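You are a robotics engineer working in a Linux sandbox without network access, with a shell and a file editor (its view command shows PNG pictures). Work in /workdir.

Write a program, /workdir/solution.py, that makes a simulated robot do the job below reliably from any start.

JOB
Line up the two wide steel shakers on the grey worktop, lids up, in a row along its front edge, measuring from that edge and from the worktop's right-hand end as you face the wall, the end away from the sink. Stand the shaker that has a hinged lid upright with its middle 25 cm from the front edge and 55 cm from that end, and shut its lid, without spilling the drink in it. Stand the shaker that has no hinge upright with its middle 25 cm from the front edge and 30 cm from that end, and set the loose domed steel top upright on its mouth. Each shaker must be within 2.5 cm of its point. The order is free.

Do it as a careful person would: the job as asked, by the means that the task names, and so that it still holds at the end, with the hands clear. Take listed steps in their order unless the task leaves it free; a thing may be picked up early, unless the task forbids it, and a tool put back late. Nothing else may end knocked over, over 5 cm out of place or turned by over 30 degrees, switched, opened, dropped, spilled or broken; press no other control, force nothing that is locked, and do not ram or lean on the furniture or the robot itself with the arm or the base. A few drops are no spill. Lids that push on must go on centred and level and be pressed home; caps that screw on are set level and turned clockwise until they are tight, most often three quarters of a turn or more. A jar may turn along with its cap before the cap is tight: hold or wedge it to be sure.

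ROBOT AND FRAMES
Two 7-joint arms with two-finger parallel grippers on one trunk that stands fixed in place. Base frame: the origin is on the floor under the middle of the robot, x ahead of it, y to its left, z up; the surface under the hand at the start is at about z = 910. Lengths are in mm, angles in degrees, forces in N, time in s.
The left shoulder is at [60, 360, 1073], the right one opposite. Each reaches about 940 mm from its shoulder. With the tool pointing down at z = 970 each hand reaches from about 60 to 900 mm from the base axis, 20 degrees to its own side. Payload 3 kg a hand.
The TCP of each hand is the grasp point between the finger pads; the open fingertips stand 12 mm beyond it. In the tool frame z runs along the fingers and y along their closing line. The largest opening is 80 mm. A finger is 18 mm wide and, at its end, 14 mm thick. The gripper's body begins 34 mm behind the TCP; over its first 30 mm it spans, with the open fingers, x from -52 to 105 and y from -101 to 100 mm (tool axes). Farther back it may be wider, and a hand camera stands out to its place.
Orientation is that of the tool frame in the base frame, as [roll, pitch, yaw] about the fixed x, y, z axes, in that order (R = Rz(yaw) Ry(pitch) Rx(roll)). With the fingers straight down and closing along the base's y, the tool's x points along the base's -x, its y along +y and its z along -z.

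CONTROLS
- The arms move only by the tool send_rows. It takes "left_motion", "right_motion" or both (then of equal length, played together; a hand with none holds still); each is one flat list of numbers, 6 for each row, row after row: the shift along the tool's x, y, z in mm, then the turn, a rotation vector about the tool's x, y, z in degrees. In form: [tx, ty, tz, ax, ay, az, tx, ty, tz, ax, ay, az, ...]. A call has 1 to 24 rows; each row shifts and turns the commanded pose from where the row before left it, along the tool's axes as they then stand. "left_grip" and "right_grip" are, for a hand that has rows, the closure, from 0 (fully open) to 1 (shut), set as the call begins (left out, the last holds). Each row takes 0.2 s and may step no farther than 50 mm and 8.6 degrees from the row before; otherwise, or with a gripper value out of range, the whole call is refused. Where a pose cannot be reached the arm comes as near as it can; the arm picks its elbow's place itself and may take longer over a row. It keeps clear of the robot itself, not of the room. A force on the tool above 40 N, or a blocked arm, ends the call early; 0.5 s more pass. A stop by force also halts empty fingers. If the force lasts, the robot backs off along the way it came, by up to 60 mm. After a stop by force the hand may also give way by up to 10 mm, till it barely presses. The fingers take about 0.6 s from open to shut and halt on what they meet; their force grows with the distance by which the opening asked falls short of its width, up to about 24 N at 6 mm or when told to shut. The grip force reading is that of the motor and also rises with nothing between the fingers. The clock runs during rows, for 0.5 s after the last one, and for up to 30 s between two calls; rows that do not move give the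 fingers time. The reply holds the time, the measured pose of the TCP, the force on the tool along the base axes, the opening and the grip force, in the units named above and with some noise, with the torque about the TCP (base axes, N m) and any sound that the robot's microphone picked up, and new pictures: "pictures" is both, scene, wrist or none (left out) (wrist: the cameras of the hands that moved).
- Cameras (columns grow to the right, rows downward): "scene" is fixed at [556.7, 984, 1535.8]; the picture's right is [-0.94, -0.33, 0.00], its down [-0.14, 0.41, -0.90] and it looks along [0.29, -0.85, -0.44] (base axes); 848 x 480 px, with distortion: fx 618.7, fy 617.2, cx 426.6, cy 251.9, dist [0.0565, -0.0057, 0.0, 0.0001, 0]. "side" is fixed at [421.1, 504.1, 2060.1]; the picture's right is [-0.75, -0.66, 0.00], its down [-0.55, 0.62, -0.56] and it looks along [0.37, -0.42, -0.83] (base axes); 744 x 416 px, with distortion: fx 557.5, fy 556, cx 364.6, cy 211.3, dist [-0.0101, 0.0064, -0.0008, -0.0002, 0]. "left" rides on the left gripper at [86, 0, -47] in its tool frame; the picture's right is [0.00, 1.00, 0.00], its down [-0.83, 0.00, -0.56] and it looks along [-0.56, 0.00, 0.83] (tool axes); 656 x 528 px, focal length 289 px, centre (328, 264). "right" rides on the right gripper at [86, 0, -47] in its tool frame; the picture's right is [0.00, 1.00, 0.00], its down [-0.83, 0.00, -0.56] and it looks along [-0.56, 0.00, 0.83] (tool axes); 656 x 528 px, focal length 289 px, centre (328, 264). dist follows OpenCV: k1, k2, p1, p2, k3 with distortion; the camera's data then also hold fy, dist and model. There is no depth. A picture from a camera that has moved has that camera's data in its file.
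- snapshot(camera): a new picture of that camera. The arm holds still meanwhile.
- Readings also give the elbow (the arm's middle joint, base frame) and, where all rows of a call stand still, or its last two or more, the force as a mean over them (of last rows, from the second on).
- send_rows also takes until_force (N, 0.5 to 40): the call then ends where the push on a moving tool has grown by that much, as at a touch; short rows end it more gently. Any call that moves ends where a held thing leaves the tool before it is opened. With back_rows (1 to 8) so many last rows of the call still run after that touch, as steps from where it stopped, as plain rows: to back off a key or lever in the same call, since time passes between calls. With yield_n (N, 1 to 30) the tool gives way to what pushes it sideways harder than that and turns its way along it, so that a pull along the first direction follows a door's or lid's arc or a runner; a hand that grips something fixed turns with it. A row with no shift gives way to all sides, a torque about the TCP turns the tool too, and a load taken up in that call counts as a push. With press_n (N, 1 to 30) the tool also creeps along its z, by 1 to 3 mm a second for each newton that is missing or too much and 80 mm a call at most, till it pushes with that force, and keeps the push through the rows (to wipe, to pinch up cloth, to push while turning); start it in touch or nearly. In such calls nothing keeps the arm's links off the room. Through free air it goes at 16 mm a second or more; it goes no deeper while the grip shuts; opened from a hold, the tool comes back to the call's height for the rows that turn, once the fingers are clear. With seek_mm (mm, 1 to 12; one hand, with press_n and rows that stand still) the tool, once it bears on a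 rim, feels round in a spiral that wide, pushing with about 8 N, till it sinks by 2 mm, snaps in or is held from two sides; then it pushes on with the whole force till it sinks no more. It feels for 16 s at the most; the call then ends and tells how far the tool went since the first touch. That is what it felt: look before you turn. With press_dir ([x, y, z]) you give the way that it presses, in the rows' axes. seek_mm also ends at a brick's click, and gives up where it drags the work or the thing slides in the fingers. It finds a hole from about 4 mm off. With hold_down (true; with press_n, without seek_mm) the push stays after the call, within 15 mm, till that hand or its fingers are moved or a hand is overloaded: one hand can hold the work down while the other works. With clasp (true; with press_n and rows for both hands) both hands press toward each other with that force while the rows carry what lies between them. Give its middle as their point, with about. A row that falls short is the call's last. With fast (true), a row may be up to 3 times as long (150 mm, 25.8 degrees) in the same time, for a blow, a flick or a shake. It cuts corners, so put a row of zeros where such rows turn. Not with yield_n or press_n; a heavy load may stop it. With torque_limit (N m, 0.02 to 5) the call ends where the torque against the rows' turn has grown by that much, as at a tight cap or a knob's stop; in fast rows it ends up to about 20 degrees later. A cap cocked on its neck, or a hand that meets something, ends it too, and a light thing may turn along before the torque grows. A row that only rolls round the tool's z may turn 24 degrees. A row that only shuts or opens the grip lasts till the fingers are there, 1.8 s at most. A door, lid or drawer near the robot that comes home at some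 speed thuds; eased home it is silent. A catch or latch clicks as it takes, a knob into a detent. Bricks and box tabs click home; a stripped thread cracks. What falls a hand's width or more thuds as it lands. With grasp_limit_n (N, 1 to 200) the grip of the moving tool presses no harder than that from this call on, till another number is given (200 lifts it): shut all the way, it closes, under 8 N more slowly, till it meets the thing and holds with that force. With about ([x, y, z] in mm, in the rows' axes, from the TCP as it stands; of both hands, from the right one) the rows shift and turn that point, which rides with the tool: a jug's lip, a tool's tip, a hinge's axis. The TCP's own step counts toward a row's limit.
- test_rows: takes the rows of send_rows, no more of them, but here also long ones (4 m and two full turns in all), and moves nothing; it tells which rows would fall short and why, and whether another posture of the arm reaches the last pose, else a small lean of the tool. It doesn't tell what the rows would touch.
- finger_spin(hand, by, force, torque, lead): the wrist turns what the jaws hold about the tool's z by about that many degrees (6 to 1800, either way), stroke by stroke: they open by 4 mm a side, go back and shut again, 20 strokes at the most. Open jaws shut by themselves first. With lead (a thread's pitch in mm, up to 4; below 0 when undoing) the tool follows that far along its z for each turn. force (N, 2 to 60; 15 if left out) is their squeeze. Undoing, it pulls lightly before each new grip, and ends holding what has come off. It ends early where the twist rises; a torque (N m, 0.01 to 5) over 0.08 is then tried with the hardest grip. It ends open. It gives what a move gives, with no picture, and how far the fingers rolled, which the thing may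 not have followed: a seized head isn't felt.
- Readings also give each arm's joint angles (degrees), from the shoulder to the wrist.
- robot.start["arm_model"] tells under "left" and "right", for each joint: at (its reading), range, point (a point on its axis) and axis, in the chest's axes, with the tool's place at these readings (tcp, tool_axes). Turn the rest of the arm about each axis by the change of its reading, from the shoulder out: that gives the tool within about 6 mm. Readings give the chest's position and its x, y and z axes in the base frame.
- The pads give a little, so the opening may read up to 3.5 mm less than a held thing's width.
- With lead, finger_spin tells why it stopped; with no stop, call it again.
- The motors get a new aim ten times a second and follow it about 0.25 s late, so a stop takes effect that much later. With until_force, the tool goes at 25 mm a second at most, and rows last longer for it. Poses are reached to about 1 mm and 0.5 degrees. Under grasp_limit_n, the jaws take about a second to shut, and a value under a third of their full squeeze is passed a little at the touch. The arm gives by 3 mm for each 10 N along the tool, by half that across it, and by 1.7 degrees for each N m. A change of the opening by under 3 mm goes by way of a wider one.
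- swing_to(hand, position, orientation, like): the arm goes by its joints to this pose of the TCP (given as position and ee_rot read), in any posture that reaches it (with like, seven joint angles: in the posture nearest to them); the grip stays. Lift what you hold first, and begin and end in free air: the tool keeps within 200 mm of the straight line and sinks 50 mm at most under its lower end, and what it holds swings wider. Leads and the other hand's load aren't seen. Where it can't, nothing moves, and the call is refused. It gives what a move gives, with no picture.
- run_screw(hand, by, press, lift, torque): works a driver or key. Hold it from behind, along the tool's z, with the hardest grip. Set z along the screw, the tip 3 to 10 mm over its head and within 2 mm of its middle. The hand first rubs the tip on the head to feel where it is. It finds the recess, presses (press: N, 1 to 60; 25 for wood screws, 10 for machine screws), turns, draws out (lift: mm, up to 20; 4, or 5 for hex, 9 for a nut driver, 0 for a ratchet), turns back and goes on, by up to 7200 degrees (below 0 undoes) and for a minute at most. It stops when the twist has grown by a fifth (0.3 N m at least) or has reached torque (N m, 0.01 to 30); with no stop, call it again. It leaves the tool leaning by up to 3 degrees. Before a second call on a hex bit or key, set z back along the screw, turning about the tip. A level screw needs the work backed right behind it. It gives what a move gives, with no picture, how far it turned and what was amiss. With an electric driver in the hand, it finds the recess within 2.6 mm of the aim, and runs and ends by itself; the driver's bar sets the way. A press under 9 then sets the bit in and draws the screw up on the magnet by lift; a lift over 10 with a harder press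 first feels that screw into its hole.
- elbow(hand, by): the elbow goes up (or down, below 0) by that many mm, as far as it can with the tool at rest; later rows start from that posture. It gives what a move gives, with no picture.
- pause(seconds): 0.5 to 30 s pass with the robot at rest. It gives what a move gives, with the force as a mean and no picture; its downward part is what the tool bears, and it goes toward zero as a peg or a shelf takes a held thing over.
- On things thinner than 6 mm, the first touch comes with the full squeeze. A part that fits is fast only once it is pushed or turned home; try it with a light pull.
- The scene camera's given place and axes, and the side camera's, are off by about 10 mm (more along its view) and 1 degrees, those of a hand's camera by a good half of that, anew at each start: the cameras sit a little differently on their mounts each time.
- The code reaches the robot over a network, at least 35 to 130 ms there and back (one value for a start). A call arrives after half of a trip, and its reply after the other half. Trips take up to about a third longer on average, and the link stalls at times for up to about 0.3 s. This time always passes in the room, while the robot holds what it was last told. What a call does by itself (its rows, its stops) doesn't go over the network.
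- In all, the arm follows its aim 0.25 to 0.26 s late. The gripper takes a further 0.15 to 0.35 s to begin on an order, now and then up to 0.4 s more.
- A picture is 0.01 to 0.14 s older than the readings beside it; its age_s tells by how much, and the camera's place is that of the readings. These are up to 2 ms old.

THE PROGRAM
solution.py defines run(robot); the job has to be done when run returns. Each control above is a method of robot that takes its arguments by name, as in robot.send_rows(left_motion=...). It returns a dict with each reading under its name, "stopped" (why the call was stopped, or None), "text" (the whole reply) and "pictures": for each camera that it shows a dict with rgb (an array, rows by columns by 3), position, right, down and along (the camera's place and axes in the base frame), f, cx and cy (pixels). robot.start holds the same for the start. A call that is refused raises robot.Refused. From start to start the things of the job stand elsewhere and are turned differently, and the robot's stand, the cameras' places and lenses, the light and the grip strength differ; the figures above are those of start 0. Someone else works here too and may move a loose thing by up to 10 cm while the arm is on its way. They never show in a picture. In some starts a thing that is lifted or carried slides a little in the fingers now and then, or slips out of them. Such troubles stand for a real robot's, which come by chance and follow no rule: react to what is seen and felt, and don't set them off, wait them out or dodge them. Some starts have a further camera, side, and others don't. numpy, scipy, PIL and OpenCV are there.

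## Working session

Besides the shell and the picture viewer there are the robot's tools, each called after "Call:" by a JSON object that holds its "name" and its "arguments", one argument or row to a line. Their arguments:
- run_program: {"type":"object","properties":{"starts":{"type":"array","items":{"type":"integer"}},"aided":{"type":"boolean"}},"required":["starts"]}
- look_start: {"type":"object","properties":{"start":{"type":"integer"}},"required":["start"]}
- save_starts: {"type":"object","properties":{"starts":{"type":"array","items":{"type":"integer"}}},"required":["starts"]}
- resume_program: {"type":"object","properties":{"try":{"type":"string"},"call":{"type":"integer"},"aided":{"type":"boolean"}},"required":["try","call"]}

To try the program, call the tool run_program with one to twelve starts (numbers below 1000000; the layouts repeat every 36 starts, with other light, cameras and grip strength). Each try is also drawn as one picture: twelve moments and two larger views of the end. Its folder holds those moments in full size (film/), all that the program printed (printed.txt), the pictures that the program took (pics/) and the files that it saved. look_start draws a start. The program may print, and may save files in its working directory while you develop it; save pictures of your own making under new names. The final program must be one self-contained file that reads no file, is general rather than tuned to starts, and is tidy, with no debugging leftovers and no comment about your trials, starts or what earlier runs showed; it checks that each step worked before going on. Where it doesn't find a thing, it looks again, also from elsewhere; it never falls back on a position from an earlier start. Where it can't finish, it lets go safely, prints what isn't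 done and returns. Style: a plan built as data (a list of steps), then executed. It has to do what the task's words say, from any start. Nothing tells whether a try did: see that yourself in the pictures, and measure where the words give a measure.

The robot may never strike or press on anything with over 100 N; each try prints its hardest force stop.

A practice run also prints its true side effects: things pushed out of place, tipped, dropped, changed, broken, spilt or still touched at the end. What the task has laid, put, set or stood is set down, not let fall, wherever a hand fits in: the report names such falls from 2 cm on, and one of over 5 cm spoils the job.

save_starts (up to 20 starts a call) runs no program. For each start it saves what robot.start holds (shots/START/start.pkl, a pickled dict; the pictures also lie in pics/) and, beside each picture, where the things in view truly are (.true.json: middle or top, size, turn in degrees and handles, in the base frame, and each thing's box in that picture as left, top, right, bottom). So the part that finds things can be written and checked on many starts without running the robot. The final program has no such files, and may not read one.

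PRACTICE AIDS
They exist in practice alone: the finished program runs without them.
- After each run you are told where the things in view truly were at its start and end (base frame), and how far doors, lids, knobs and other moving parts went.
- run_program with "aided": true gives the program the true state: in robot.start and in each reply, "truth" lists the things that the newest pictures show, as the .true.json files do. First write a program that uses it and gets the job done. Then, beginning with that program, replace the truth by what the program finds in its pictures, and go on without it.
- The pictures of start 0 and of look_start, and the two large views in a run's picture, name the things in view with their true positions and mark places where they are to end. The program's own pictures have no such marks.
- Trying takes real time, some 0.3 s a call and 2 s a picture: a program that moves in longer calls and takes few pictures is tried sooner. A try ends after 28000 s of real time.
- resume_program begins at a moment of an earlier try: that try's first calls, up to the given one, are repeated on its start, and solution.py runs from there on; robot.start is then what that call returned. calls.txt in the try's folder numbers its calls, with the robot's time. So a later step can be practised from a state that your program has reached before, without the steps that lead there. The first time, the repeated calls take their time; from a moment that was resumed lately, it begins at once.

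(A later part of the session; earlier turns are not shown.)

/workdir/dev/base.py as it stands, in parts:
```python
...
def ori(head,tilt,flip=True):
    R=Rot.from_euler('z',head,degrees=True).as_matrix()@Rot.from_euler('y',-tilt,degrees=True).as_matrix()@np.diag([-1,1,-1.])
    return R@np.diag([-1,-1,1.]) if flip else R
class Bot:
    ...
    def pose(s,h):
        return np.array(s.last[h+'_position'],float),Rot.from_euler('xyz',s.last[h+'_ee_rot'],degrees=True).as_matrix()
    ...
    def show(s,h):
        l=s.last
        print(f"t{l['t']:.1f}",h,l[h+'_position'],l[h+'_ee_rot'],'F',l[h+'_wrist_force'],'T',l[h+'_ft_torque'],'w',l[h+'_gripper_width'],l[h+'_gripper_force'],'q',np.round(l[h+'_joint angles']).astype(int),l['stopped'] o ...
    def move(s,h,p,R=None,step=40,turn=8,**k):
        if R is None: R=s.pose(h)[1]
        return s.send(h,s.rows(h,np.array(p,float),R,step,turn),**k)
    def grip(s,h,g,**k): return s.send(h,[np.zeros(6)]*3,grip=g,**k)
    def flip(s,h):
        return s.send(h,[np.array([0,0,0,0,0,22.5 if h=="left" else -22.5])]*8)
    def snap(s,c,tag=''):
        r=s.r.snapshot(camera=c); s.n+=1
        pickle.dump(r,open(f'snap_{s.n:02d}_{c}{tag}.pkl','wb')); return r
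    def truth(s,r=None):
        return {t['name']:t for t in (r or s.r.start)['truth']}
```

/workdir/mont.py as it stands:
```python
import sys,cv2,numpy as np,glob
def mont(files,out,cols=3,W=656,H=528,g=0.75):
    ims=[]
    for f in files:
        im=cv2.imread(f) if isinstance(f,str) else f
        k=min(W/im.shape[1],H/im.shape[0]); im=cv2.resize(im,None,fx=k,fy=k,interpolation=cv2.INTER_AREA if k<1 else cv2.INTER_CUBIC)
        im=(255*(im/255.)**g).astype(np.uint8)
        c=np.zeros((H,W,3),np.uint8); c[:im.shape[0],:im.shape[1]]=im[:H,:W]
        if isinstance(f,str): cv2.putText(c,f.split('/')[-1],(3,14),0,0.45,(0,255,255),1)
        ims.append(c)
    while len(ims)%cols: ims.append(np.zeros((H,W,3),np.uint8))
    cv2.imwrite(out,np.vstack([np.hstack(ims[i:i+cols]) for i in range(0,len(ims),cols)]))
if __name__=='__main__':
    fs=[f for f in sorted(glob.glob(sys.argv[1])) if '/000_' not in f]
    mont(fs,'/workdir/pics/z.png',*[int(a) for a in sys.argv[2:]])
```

View /workdir/pics/z.png

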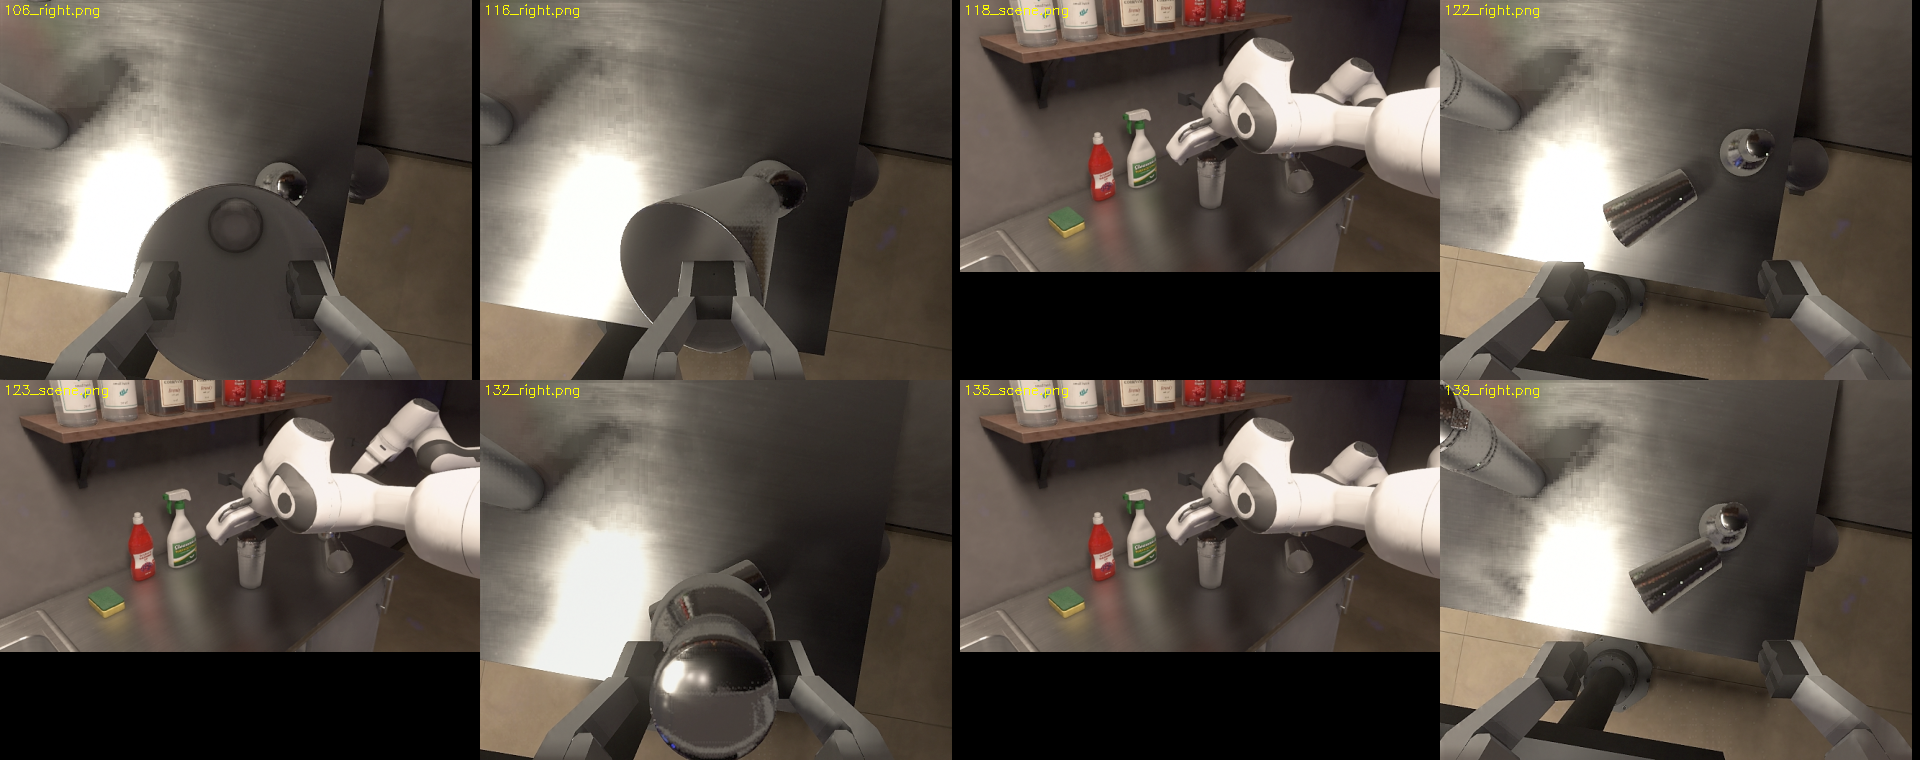

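```bash
cd /workdir; cat > dev/e5.py <<'E'
def tr(b,cam,names):
    T=b.truth(b.snap(cam))
    for n in names:
        if n in T: print('   TRUTH',n,{k:T[n][k] for k in T[n] if k in('centre','tilt','foot_top_z','now')})
    return T
def run(robot):
    b=Bot(robot); T=b.truth()
    h='right'
    b.show=lambda h:None
    b.flip(h)
    N=['shaker top','cocktail shaker']
    D=np.array(T['shaker top']['centre']);C=np.array(T['cocktail shaker']['centre'])
    b.move(h,[C[0]-43,C[1]-41,1190],ori(0,34),grip=0.6)
    for tilt in (20,34,45,55):
        R=ori(0,tilt)
        b.move(h,[C[0],C[1]-41,1085],R)
        b.move(h,[C[0],C[1]-41,1015],R,step=5,until_force=2); print('tilt',tilt); Bot.show(b,h)
        b.move(h,[C[0],C[1]-41,1085],R)
    b.move(h,[D[0]-43,D[1],1150],ori(0,34),grip=0)
    T=tr(b,'scene',N)
    D=np.array(T['shaker top']['centre']);C=np.array(T['cocktail shaker']['centre'])
    R=ori(10,34)
    b.move(h,[D[0],D[1],1100],R); b.move(h,[D[0],D[1],985],R,step=20)
    for dx,dy,z0 in ((0,0,1150),(2,0,1150),(0,4,1150),(-6,0,1150),(0,-9,1150)):
        b.grip(h,1); b.grip(h,1); print('w',b.last['right_gripper_width'])
        p=b.pose(h)[0]
        b.move(h,[p[0],p[1],z0],R,step=20)
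        b.move(h,[C[0]+dx,C[1]+dy,1140],R,step=20); b.move(h,[C[0]+dx,C[1]+dy,1140],R); print('off',dx,dy); Bot.show(b,h); tr(b,h,N)
        if b.last['right_gripper_width']<30: return
        r=b.move(h,[C[0]+dx,C[1]+dy,1105],R,step=3,until_force=3); Bot.show(b,h); tr(b,'scene',N)
        b.grip(h,0)
        b.move(h,[C[0],C[1],1180],R); b.move(h,[C[0]-43,C[1],1220],R); T=tr(b,h,N); b.snap('scene')
        D=np.array(T['shaker top']['centre']);C=np.array(T['cocktail shaker']['centre'])
        if D[2]<1050: return
        b.move(h,[D[0],D[1],1180],R); b.move(h,D+[0,0,29],R,step=20)
E
cat dev/base.py dev/e5.py > solution.py
```

```text
(no output)
```

Call:
{"name": "run_program", "arguments": {
  "starts": [1],
  "aided": true
}}

```text
start 1: the program ran to its end; ended at 102 s after 93 calls; force stops 0; side effects: none; picture: runs/008_start1/film.png
truly, at the start (base frame, mm): steel shaker middle [875.0, 200.0, 993.0], turned 0.0 degrees; right back bar worktop top [838.0, 17.0, 910.0], turned -90.0 degrees; shaker lid middle [875.0, 271.0, 1122.0], turned to 115.2 degrees (shut 0.0, open 120.0); cocktail shaker middle [729.0, -86.0, 981.0], turned -100.0 degrees; shaker top middle [738.0, -345.0, 956.0], turned 103.0 degrees; brandy bottle middle [975.0, 204.0, 1551.0], turned -87.0 degrees
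truly, at the end (base frame, mm): steel shaker middle [875.0, 200.0, 993.0], turned 0.0 degrees; right back bar worktop top [838.0, 17.0, 910.0], turned -90.0 degrees; shaker lid middle [875.0, 271.0, 1122.0], turned to 115.2 degrees (shut 0.0, open 120.0); cocktail shaker middle [688.0, -133.0, 981.0], turned -100.0 degrees; shaker top middle [691.0, -130.0, 1093.0], turned 106.0 degrees; brandy bottle middle [975.0, 204.0, 1551.0], turned -87.0 degrees
truly, parts that move: shaker lid turns from 0 (shut) to 120 (open) degrees: 115.2 at the start, 115.2 to 115.2 on the way, 115.2 at the end; spray bottle trigger turns from 0 (shut) to 20 (open) degrees: -0 at the start, -0 to -0 on the way, -0 at the end
52.0, 1145.0]}
   TRUTH cocktail shaker {'centre': [687.0, -133.0, 981.0], 'tilt': 0, 'foot_top_z': [910.0, 1052.0]}
   TRUTH shaker top {'centre': [687.0, -136.0, 1093.0], 'tilt': 7, 'foot_top_z': [1040.0, 1146.0]}
   TRUTH cocktail shaker {'centre': [687.0, -133.0, 981.0], 'tilt': 0, 'foot_top_z': [910.0, 1052.0]}
w 46.8
off -6 0
t79.6 right [682.0, -132.4, 1139.8] [180.0, -34.1, 9.6] F [1.5, -0.2, 0.3] T [-0.03, 0.05, -0.01] w 45.9 32.2 q [   7    4   14  116  -15   28 -158]  []
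   TRUTH shaker top {'centre': [681.0, -132.0, 1110.0], 'tilt': 2, 'foot_top_z': [1061.0, 1159.0]}
   TRUTH cocktail shaker {'centre': [688.0, -133.0, 981.0], 'tilt': 0, 'foot_top_z': [910.0, 1052.0]}
t81.7 right [682.1, -132.0, 1128.9] [180.0, -34.1, 10.1] F [-1.1, 0.0, -0.3] T [-0.01, 0.0, 0.02] w 46.2 33.5 q [   7    4   14  117  -15   26 -158] stopped in row 6 (right hand): the force on the tool changed by as much as was asked; the commanded pose now lies on the row's line, as far along as the tool got []
   TRUTH shaker top {'centre': [680.0, -132.0, 1099.0], 'tilt': 2, 'foot_top_z': [1051.0, 1147.0]}
   TRUTH cocktail shaker {'centre': [688.0, -133.0, 981.0], 'tilt': 0, 'foot_top_z': [910.0, 1052.0]}
   TRUTH shaker top {'centre': [691.0, -133.0, 1094.0], 'tilt': 12, 'foot_top_z': [1037.0, 1152.0]}
   TRUTH cocktail shaker {'centre': [688.0, -133.0, 981.0], 'tilt': 0, 'foot_top_z': [910.0, 1052.0]}
w 45.7
off 0 -9
t93.8 right [688.3, -142.5, 1140.6] [-179.9, -34.0, 9.9] F [-0.5, -0.1, -1.2] T [-0.02, 0.01, -0.02] w 45.7 36.2 q [   6    4   14  116  -13   27 -161]  []
   TRUTH shaker top {'centre': [688.0, -142.0, 1113.0], 'tilt': 12, 'foot_top_z': [1057.0, 1169.0]}
   TRUTH cocktail shaker {'centre': [688.0, -133.0, 981.0], 'tilt': 0, 'foot_top_z': [910.0, 1052.0]}
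t95.8 right [687.4, -143.1, 1128.8] [-179.9, -34.1, 10.0] F [0.6, -0.1, -1.2] T [0.01, -0.01, -0.01] w 45.3 36.6 q [   6    4   14  117  -14   26 -160] stopped in row 7 (right hand): the force on the tool changed by as much as was asked; the commanded pose now lies on the row's line, as far along as the tool got []
   TRUTH shaker top {'centre': [688.0, -142.0, 1101.0], 'tilt': 12, 'foot_top_z': [1045.0, 1157.0]}
   TRUTH cocktail shaker {'centre': [688.0, -133.0, 981.0], 'tilt': 0, 'foot_top_z': [910.0, 1052.0]}
   TRUTH shaker top {'centre': [691.0, -130.0, 1093.0], 'tilt': 17, 'foot_top_z': [1032.0, 1154.0]}
   TRUTH cocktail shaker {'centre': [688.0, -133.0, 981.0], 'tilt': 0, 'foot_top_z': [910.0, 1052.0]}
```

```bash
cd /workdir; cat runs/008_start1/printed.txt | sed 's/q \[.*\] stopped/stopped/; s/q \[.*\]  //' | cut -c1-150
```

```text
tilt 20
t7.3 right [728.8, -127.0, 1066.4] [-180.0, -20.2, 0.1] F [0.7, -1.2, 1.9] T [0.0, 0.0, 0.01] w 32.2 0.1 stopped in row 6 (right hand): the force on t
tilt 34
t11.2 right [729.7, -126.4, 1067.0] [-179.9, -33.8, -0.4] F [0.0, 0.3, 0.1] T [-0.01, 0.0, -0.03] w 32.2 0.0 stopped in row 5 (right hand): the force 
tilt 45
t15.1 right [729.7, -127.5, 1064.0] [179.8, -45.0, 0.0] F [-0.1, 0.2, 0.9] T [-0.02, -0.01, 0.0] w 32.2 0.1 stopped in row 7 (right hand): the force o
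tilt 55
t19.1 right [729.1, -127.8, 1062.7] [-179.9, -54.8, -0.3] F [-0.2, -0.1, 0.0] T [0.02, 0.02, 0.01] w 32.2 0.1 stopped in row 6 (right hand): the force
   TRUTH shaker top {'centre': [738.0, -345.0, 956.0], 'tilt': 0, 'foot_top_z': [910.0, 1003.0]}
   TRUTH cocktail shaker {'centre': [687.0, -134.0, 981.0], 'tilt': 0, 'foot_top_z': [910.0, 1052.0]}
w 46.0
off 0 0
t34.1 right [686.6, -134.1, 1140.8] [179.8, -34.0, 10.0] F [-0.5, -0.3, -1.3] T [0.0, 0.0, -0.01] w 46.0 36.6 []
   TRUTH shaker top {'centre': [688.0, -134.0, 1111.0], 'tilt': 0, 'foot_top_z': [1065.0, 1157.0]}
   TRUTH cocktail shaker {'centre': [687.0, -134.0, 981.0], 'tilt': 0, 'foot_top_z': [910.0, 1052.0]}
t36.8 right [687.6, -133.5, 1118.0] [179.8, -34.0, 10.0] F [-0.6, -0.2, -0.6] T [0.01, -0.01, 0.01] w 46.0 36.8 stopped in row 10 (right hand): the fo
   TRUTH shaker top {'centre': [688.0, -133.0, 1088.0], 'tilt': 0, 'foot_top_z': [1042.0, 1134.0]}
   TRUTH cocktail shaker {'centre': [688.0, -133.0, 981.0], 'tilt': 0, 'foot_top_z': [910.0, 1052.0]}
   TRUTH shaker top {'centre': [688.0, -133.0, 1088.0], 'tilt': 0, 'foot_top_z': [1042.0, 1134.0]}
   TRUTH cocktail shaker {'centre': [687.0, -133.0, 981.0], 'tilt': 0, 'foot_top_z': [910.0, 1052.0]}
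w 46.0
off 2 0
t49.4 right [688.9, -133.4, 1140.3] [-180.0, -34.1, 9.9] F [-1.0, 0.5, -0.9] T [0.0, -0.03, 0.02] w 46.0 36.7 []
   TRUTH shaker top {'centre': [688.0, -134.0, 1112.0], 'tilt': 0, 'foot_top_z': [1066.0, 1158.0]}
   TRUTH cocktail shaker {'centre': [687.0, -133.0, 981.0], 'tilt': 0, 'foot_top_z': [910.0, 1052.0]}
t52.2 right [689.6, -134.2, 1116.3] [179.9, -34.2, 10.0] F [-0.1, 0.3, 0.2] T [0.04, -0.06, 0.03] w 46.0 37.1 stopped in row 10 (right hand): the forc
   TRUTH shaker top {'centre': [688.0, -134.0, 1088.0], 'tilt': 0, 'foot_top_z': [1042.0, 1134.0]}
   TRUTH cocktail shaker {'centre': [687.0, -133.0, 981.0], 'tilt': 0, 'foot_top_z': [910.0, 1052.0]}
   TRUTH shaker top {'centre': [688.0, -134.0, 1088.0], 'tilt': 0, 'foot_top_z': [1042.0, 1134.0]}
   TRUTH cocktail shaker {'centre': [688.0, -133.0, 981.0], 'tilt': 0, 'foot_top_z': [910.0, 1052.0]}
w 45.8
off 0 4
t64.6 right [688.8, -128.9, 1139.9] [179.8, -33.9, 10.1] F [0.0, -0.9, -1.5] T [0.03, 0.04, -0.01] w 45.8 35.8 []
   TRUTH shaker top {'centre': [689.0, -129.0, 1110.0], 'tilt': 1, 'foot_top_z': [1064.0, 1157.0]}
   TRUTH cocktail shaker {'centre': [687.0, -133.0, 981.0], 'tilt': 0, 'foot_top_z': [910.0, 1052.0]}
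t66.7 right [687.9, -128.7, 1127.8] [179.8, -34.0, 10.1] F [-0.7, 0.0, 1.4] T [0.05, -0.01, 0.01] w 45.8 36.7 stopped in row 6 (right hand): the force
   TRUTH shaker top {'centre': [688.0, -129.0, 1098.0], 'tilt': 0, 'foot_top_z': [1052.0, 1145.0]}
   TRUTH cocktail shaker {'centre': [687.0, -133.0, 981.0], 'tilt': 0, 'foot_top_z': [910.0, 1052.0]}
   TRUTH shaker top {'centre': [687.0, -136.0, 1093.0], 'tilt': 7, 'foot_top_z': [1040.0, 1146.0]}
   TRUTH cocktail shaker {'centre': [687.0, -133.0, 981.0], 'tilt': 0, 'foot_top_z': [910.0, 1052.0]}
w 46.8
off -6 0
t79.6 right [682.0, -132.4, 1139.8] [180.0, -34.1, 9.6] F [1.5, -0.2, 0.3] T [-0.03, 0.05, -0.01] w 45.9 32.2 []
   TRUTH shaker top {'centre': [681.0, -132.0, 1110.0], 'tilt': 2, 'foot_top_z': [1061.0, 1159.0]}
   TRUTH cocktail shaker {'centre': [688.0, -133.0, 981.0], 'tilt': 0, 'foot_top_z': [910.0, 1052.0]}
t81.7 right [682.1, -132.0, 1128.9] [180.0, -34.1, 10.1] F [-1.1, 0.0, -0.3] T [-0.01, 0.0, 0.02] w 46.2 33.5 stopped in row 6 (right hand): the force
   TRUTH shaker top {'centre': [680.0, -132.0, 1099.0], 'tilt': 2, 'foot_top_z': [1051.0, 1147.0]}
   TRUTH cocktail shaker {'centre': [688.0, -133.0, 981.0], 'tilt': 0, 'foot_top_z': [910.0, 1052.0]}
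   TRUTH shaker top {'centre': [691.0, -133.0, 1094.0], 'tilt': 12, 'foot_top_z': [1037.0, 1152.0]}
   TRUTH cocktail shaker {'centre': [688.0, -133.0, 981.0], 'tilt': 0, 'foot_top_z': [910.0, 1052.0]}
w 45.7
off 0 -9
t93.8 right [688.3, -142.5, 1140.6] [-179.9, -34.0, 9.9] F [-0.5, -0.1, -1.2] T [-0.02, 0.01, -0.02] w 45.7 36.2 []
   TRUTH shaker top {'centre': [688.0, -142.0, 1113.0], 'tilt': 12, 'foot_top_z': [1057.0, 1169.0]}
   TRUTH cocktail shaker {'centre': [688.0, -133.0, 981.0], 'tilt': 0, 'foot_top_z': [910.0, 1052.0]}
t95.8 right [687.4, -143.1, 1128.8] [-179.9, -34.1, 10.0] F [0.6, -0.1, -1.2] T [0.01, -0.01, -0.01] w 45.3 36.6 stopped in row 7 (right hand): the fo
   TRUTH shaker top {'centre': [688.0, -142.0, 1101.0], 'tilt': 12, 'foot_top_z': [1045.0, 1157.0]}
   TRUTH cocktail shaker {'centre': [688.0, -133.0, 981.0], 'tilt': 0, 'foot_top_z': [910.0, 1052.0]}
   TRUTH shaker top {'centre': [691.0, -130.0, 1093.0], 'tilt': 17, 'foot_top_z': [1032.0, 1154.0]}
   TRUTH cocktail shaker {'centre': [688.0, -133.0, 981.0], 'tilt': 0, 'foot_top_z': [910.0, 1052.0]}
```

```bash
cd /workdir; cat > dev/e6.py <<'E'
def run(robot):
    b=Bot(robot); T=b.truth()
    h='right'
    b.show=lambda h:None
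    r=robot.test_rows(right_motion=[0,0,0,0,0,180]); print(r)
    r=robot.test_rows(right_motion=[0,0,10,0,0,0]); print(r)
    def pos(n): return np.array(b.truth(b.snap('scene'))[n]['centre'])
    D=pos('shaker top')
    b.move(h,[D[0]-60,D[1]+60,1150],ori(0,45,False)); D=pos('shaker top')
    b.move(h,[D[0]-60,D[1]+60,1040],ori(0,45,False)); b.grip(h,0); b.snap(h,'T')
    b.move(h,[D[0]-70,D[1]+45,1010],ori(0,45,False)); b.grip(h,0); b.snap(h,'T')
    b.move(h,[D[0]-60,D[1]+60,1150]); C=pos('cocktail shaker')
    b.move(h,[C[0]-120,C[1],1150],ori(15,45,False)); C=pos('cocktail shaker')
    b.move(h,[C[0]-120,C[1],1080],ori(15,45,False)); b.grip(h,0); b.snap(h,'C')
    b.move(h,[600,-250,1300],ori(0,0,False)); b.flip(h)
    b.move(h,[C[0]-43,C[1]-41,1150],ori(0,34),grip=0.6)
    for tilt in (20,34,45,55):
        R=ori(0,tilt)
        b.move(h,[C[0],C[1]-41,1085],R); C=pos('cocktail shaker')
        b.move(h,[C[0],C[1]-41,1075],R)
        b.move(h,[C[0],C[1]-41,1015],R,step=5,until_force=2); print('tilt',tilt,C); Bot.show(b,h)
        b.move(h,[C[0],C[1]-41,1085],R)
    b.move(h,[550,-400,1250],ori(0,34))
    h='left'; H=pos('steel shaker')
    b.move(h,[H[0]-150,H[1]+20,1200],ori(0,45,False)); H=pos('steel shaker')
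    b.move(h,[H[0]-130,H[1]+20,1120],ori(0,45,False)); b.grip(h,0); b.snap(h,'H')
E
cat dev/base.py dev/e6.py > solution.py
```

```text
(no output)
```

Call:
{"name": "run_program", "arguments": {
  "starts": [13],
  "aided": true
}}

```text
start 13: the program ran to its end; ended at 48 s after 48 calls; force stops 0; side effects: none; picture: runs/009_start13/film.png
truly, at the start (base frame, mm): steel shaker middle [886.0, 200.0, 993.0], turned 0.0 degrees; right back bar worktop top [838.0, 17.0, 910.0], turned -90.0 degrees; shaker lid middle [886.0, 271.0, 1122.0], turned to 115.2 degrees (shut 0.0, open 120.0); cocktail shaker middle [755.0, -68.0, 981.0], turned 11.0 degrees; shaker top middle [750.0, -317.0, 956.0], turned -89.0 degrees
truly, at the end (base frame, mm): steel shaker middle [886.0, 200.0, 993.0], turned 0.0 degrees; right back bar worktop top [838.0, 17.0, 910.0], turned -90.0 degrees; shaker lid middle [886.0, 271.0, 1122.0], turned to 115.2 degrees (shut 0.0, open 120.0); cocktail shaker middle [755.0, -68.0, 981.0], turned 11.0 degrees; shaker top middle [750.0, -317.0, 956.0], turned -89.0 degrees; spray bottle trigger middle [1066.0, 167.0, 1135.0], turned to -0.0 degrees (shut 0.0, open 20.0); spray bottle middle [1066.0, 131.0, 1045.0], turned -90.0 degrees; washing-up liquid middle [1086.0, 270.0, 1022.0], turned -90.0 degrees; sponge middle [1000.0, 430.0, 926.0]
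truly, parts that move: shaker lid turns from 0 (shut) to 120 (open) degrees: 115.2 at the start, 115.2 to 115.2 on the way, 115.2 at the end; spray bottle trigger turns from 0 (shut) to 20 (open) degrees: -0 at the start, -0 to -0 on the way, -0 at the end
0, 142.0], 'yaw': 11.0, 'tilt': 0, 'foot_top_z': [910.0, 1052.0]}, {'name': 'shaker top', 'centre': [750.0, -317.0, 956.0], 'size': [86.0, 84.0, 93.0], 'yaw': -89.0, 'tilt': 0, 'foot_top_z': [910.0, 1003.0], 'handles': [[750.0, -317.0, 987.0]]}], 'pictures': {}}
{'stopped': None, 'text': 'every row is in reach', 'every row is in reach': '', 'truth': [{'name': 'steel shaker', 'centre': [886.0, 200.0, 993.0], 'size': [86.0, 84.0, 165.0], 'yaw': 0.0, 'tilt': 0, 'foot_top_z': [910.0, 1075.0]}, {'name': 'right back bar worktop', 'top': [838.0, 17.0, 910.0], 'size': [1027.0, 596.0], 'yaw': -90.0}, {'name': 'shaker lid', 'centre': [886.0, 271.0, 1122.0], 'handles': [[886.0, 292.0, 1168.0]], 'moves': 'turns', 'axis': [-1.0, 0.0, 0.0], 'pivot': [886.0, 248.0, 1078.0], 'now': 115.2, 'shut_open': [0.0, 120.0]}, {'name': 'cocktail shaker', 'centre': [755.0, -68.0, 981.0], 'size': [84.0, 82.0, 142.0], 'yaw': 11.0, 'tilt': 0, 'foot_top_z': [910.0, 1052.0]}, {'name': 'shaker top', 'centre': [750.0, -317.0, 956.0], 'size': [86.0, 84.0, 93.0], 'yaw': -89.0, 'tilt': 0, 'foot_top_z': [910.0, 1003.0], 'handles': [[750.0, -317.0, 987.0]]}], 'pictures': {}}
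tilt 20 [755. -68. 981.]
t23.5 right [756.4, -108.1, 1024.4] [179.8, -19.9, 0.1] F [1.1, -0.8, 1.6] T [-0.02, 0.01, 0.01] w 32.1 0.0 q [  12   28   11   93  -18   42 -148] stopped in row 13 (right hand): the force on the tool changed by as much as was asked; the commanded pose now lies on the row's line, as far along as the tool got []
tilt 34 [755. -68. 981.]
t28.9 right [754.9, -107.2, 1031.4] [-179.7, -34.0, -0.2] F [0.1, -0.5, -0.5] T [0.05, 0.0, -0.03] w 32.1 0.0 q [  15   24    6  103  -32   24 -134] stopped in row 11 (right hand): the force on the tool changed by as much as was asked; the commanded pose now lies on the row's line, as far along as the tool got []
tilt 45 [755. -68. 981.]
t34.2 right [755.5, -108.3, 1037.9] [-179.5, -44.9, -0.3] F [-0.3, 0.1, 1.5] T [0.03, -0.02, 0.0] w 32.1 0.0 q [  21   23   -4  105  -53   14 -114] stopped in row 9 (right hand): the force on the tool changed by as much as was asked; the commanded pose now lies on the row's line, as far along as the tool got []
tilt 55 [755. -68. 981.]
t39.4 right [754.4, -111.4, 1044.5] [-180.0, -54.9, -0.1] F [0.1, 0.6, 1.2] T [0.02, 0.03, 0.02] w 32.1 0.0 q [ 29  23 -15 104 -84  10 -82] stopped in row 8 (right hand): the force on the tool changed by as much as was asked; the commanded pose now lies on the row's line, as far along as the tool got []
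```

```bash
cd /workdir; python3 mont.py 'runs/009_start13/pics/*t.png' 2 656 528
```

```text
(no output)
```

View /workdir/pics/z.png

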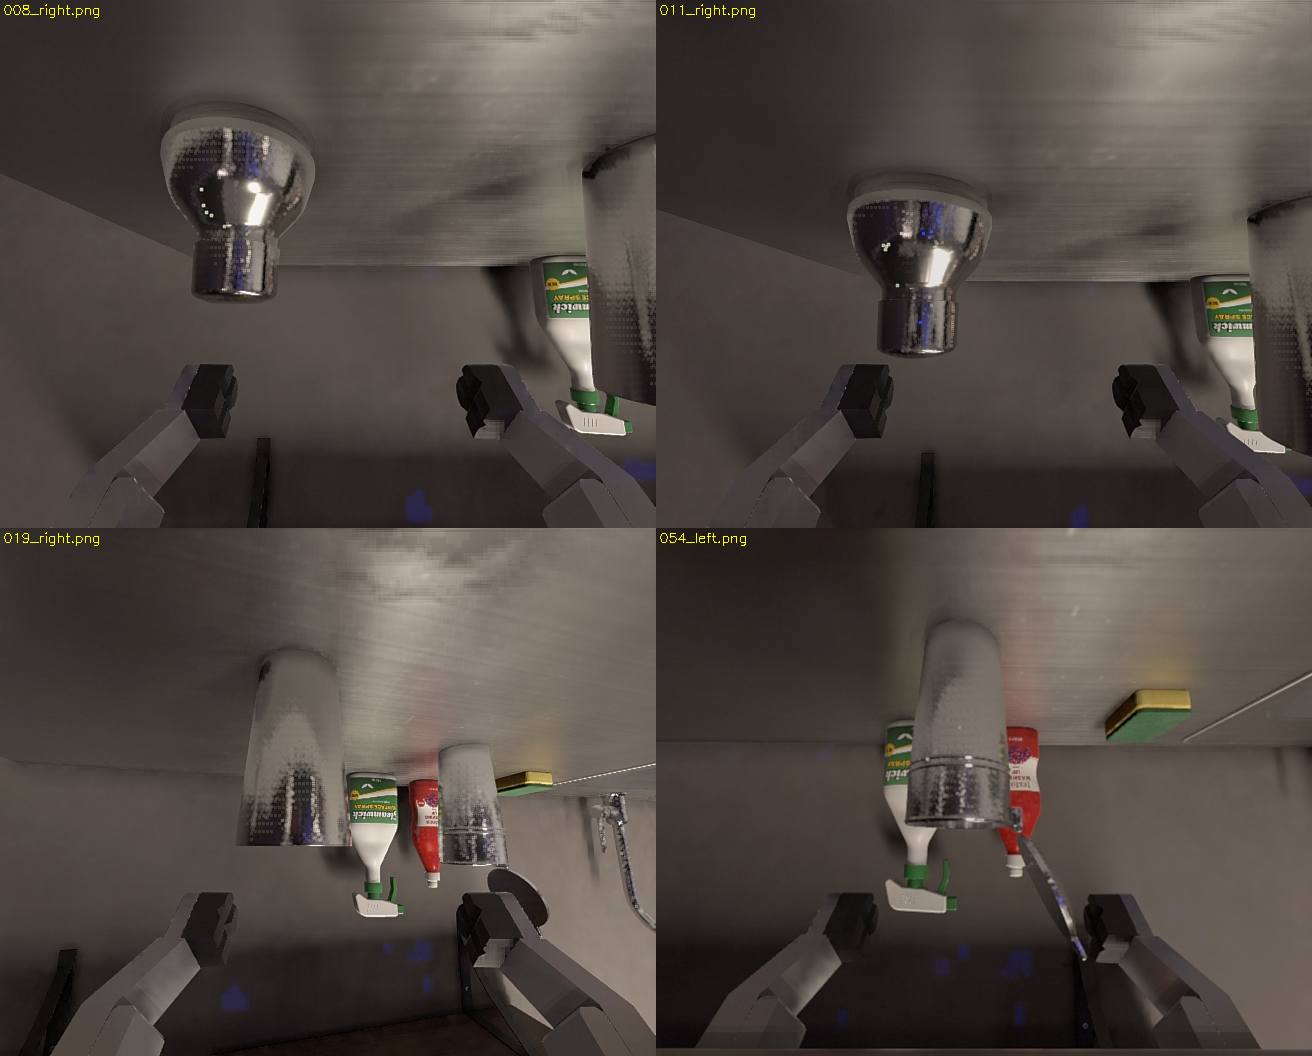

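```bash
cd /workdir; cat > prof.py <<'E'
import pickle,glob,cv2,numpy as np
def rect(f,cam,c,h,k,w=55,prof=None):
    p=pickle.load(open(f,'rb'))['pictures'][cam]
    e=p['position'];A=np.array([p['right'],p['down'],p['along']])
    d=np.r_[np.array(c)-e[:2],0];d/=np.linalg.norm(d);s=np.cross(d,[0,0,1])
    a,z=np.meshgrid(np.arange(-w,w,1/k),np.arange(h,-15,-1/k))
    P=np.r_[c,910]+a[...,None]*s+z[...,None]*[0,0,1]
    q=(P-e)@A.T
    im=cv2.remap(p['rgb'][...,::-1].copy(),(p['f']*q[...,0]/q[...,2]+p['cx']).astype('f4'),(p['f']*q[...,1]/q[...,2]+p['cy']).astype('f4'),cv2.INTER_CUBIC)
    im=(255*np.clip(im/150.,0,1)**.8).astype('u1')
    for zz in range(0,h,10):
        for aa in range(-50,51,10): cv2.circle(im,(int((aa+w)*k),int((h-zz)*k)),1,(0,255,255),-1)
        cv2.putText(im,str(zz),(0,int((h-zz)*k)),0,.35,(0,255,255))
    print(e,np.linalg.norm(np.array(c)-e[:2]))
    return im
d='runs/009_start13/'
T=sorted(glob.glob(d+'snap*T.pkl'));C=glob.glob(d+'snap*C.pkl');H=glob.glob(d+'snap*H.pkl')
a=[rect(T[1],'right',(750,-317),105,7),rect(C[0],'right',(755,-68),195,4),rect(H[0],'left',(886,200),195,4)]
cv2.imwrite('pics/z.png',np.hstack([x[:840] for x in a]))
E
python3 prof.py
```

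```text
[ 582.6 -271.2  982.4] 173.55229759354955
[ 542.2  -92.2 1053.3] 214.17161343184577
[ 659.9  219.2 1094.2] 226.9137501342746
```

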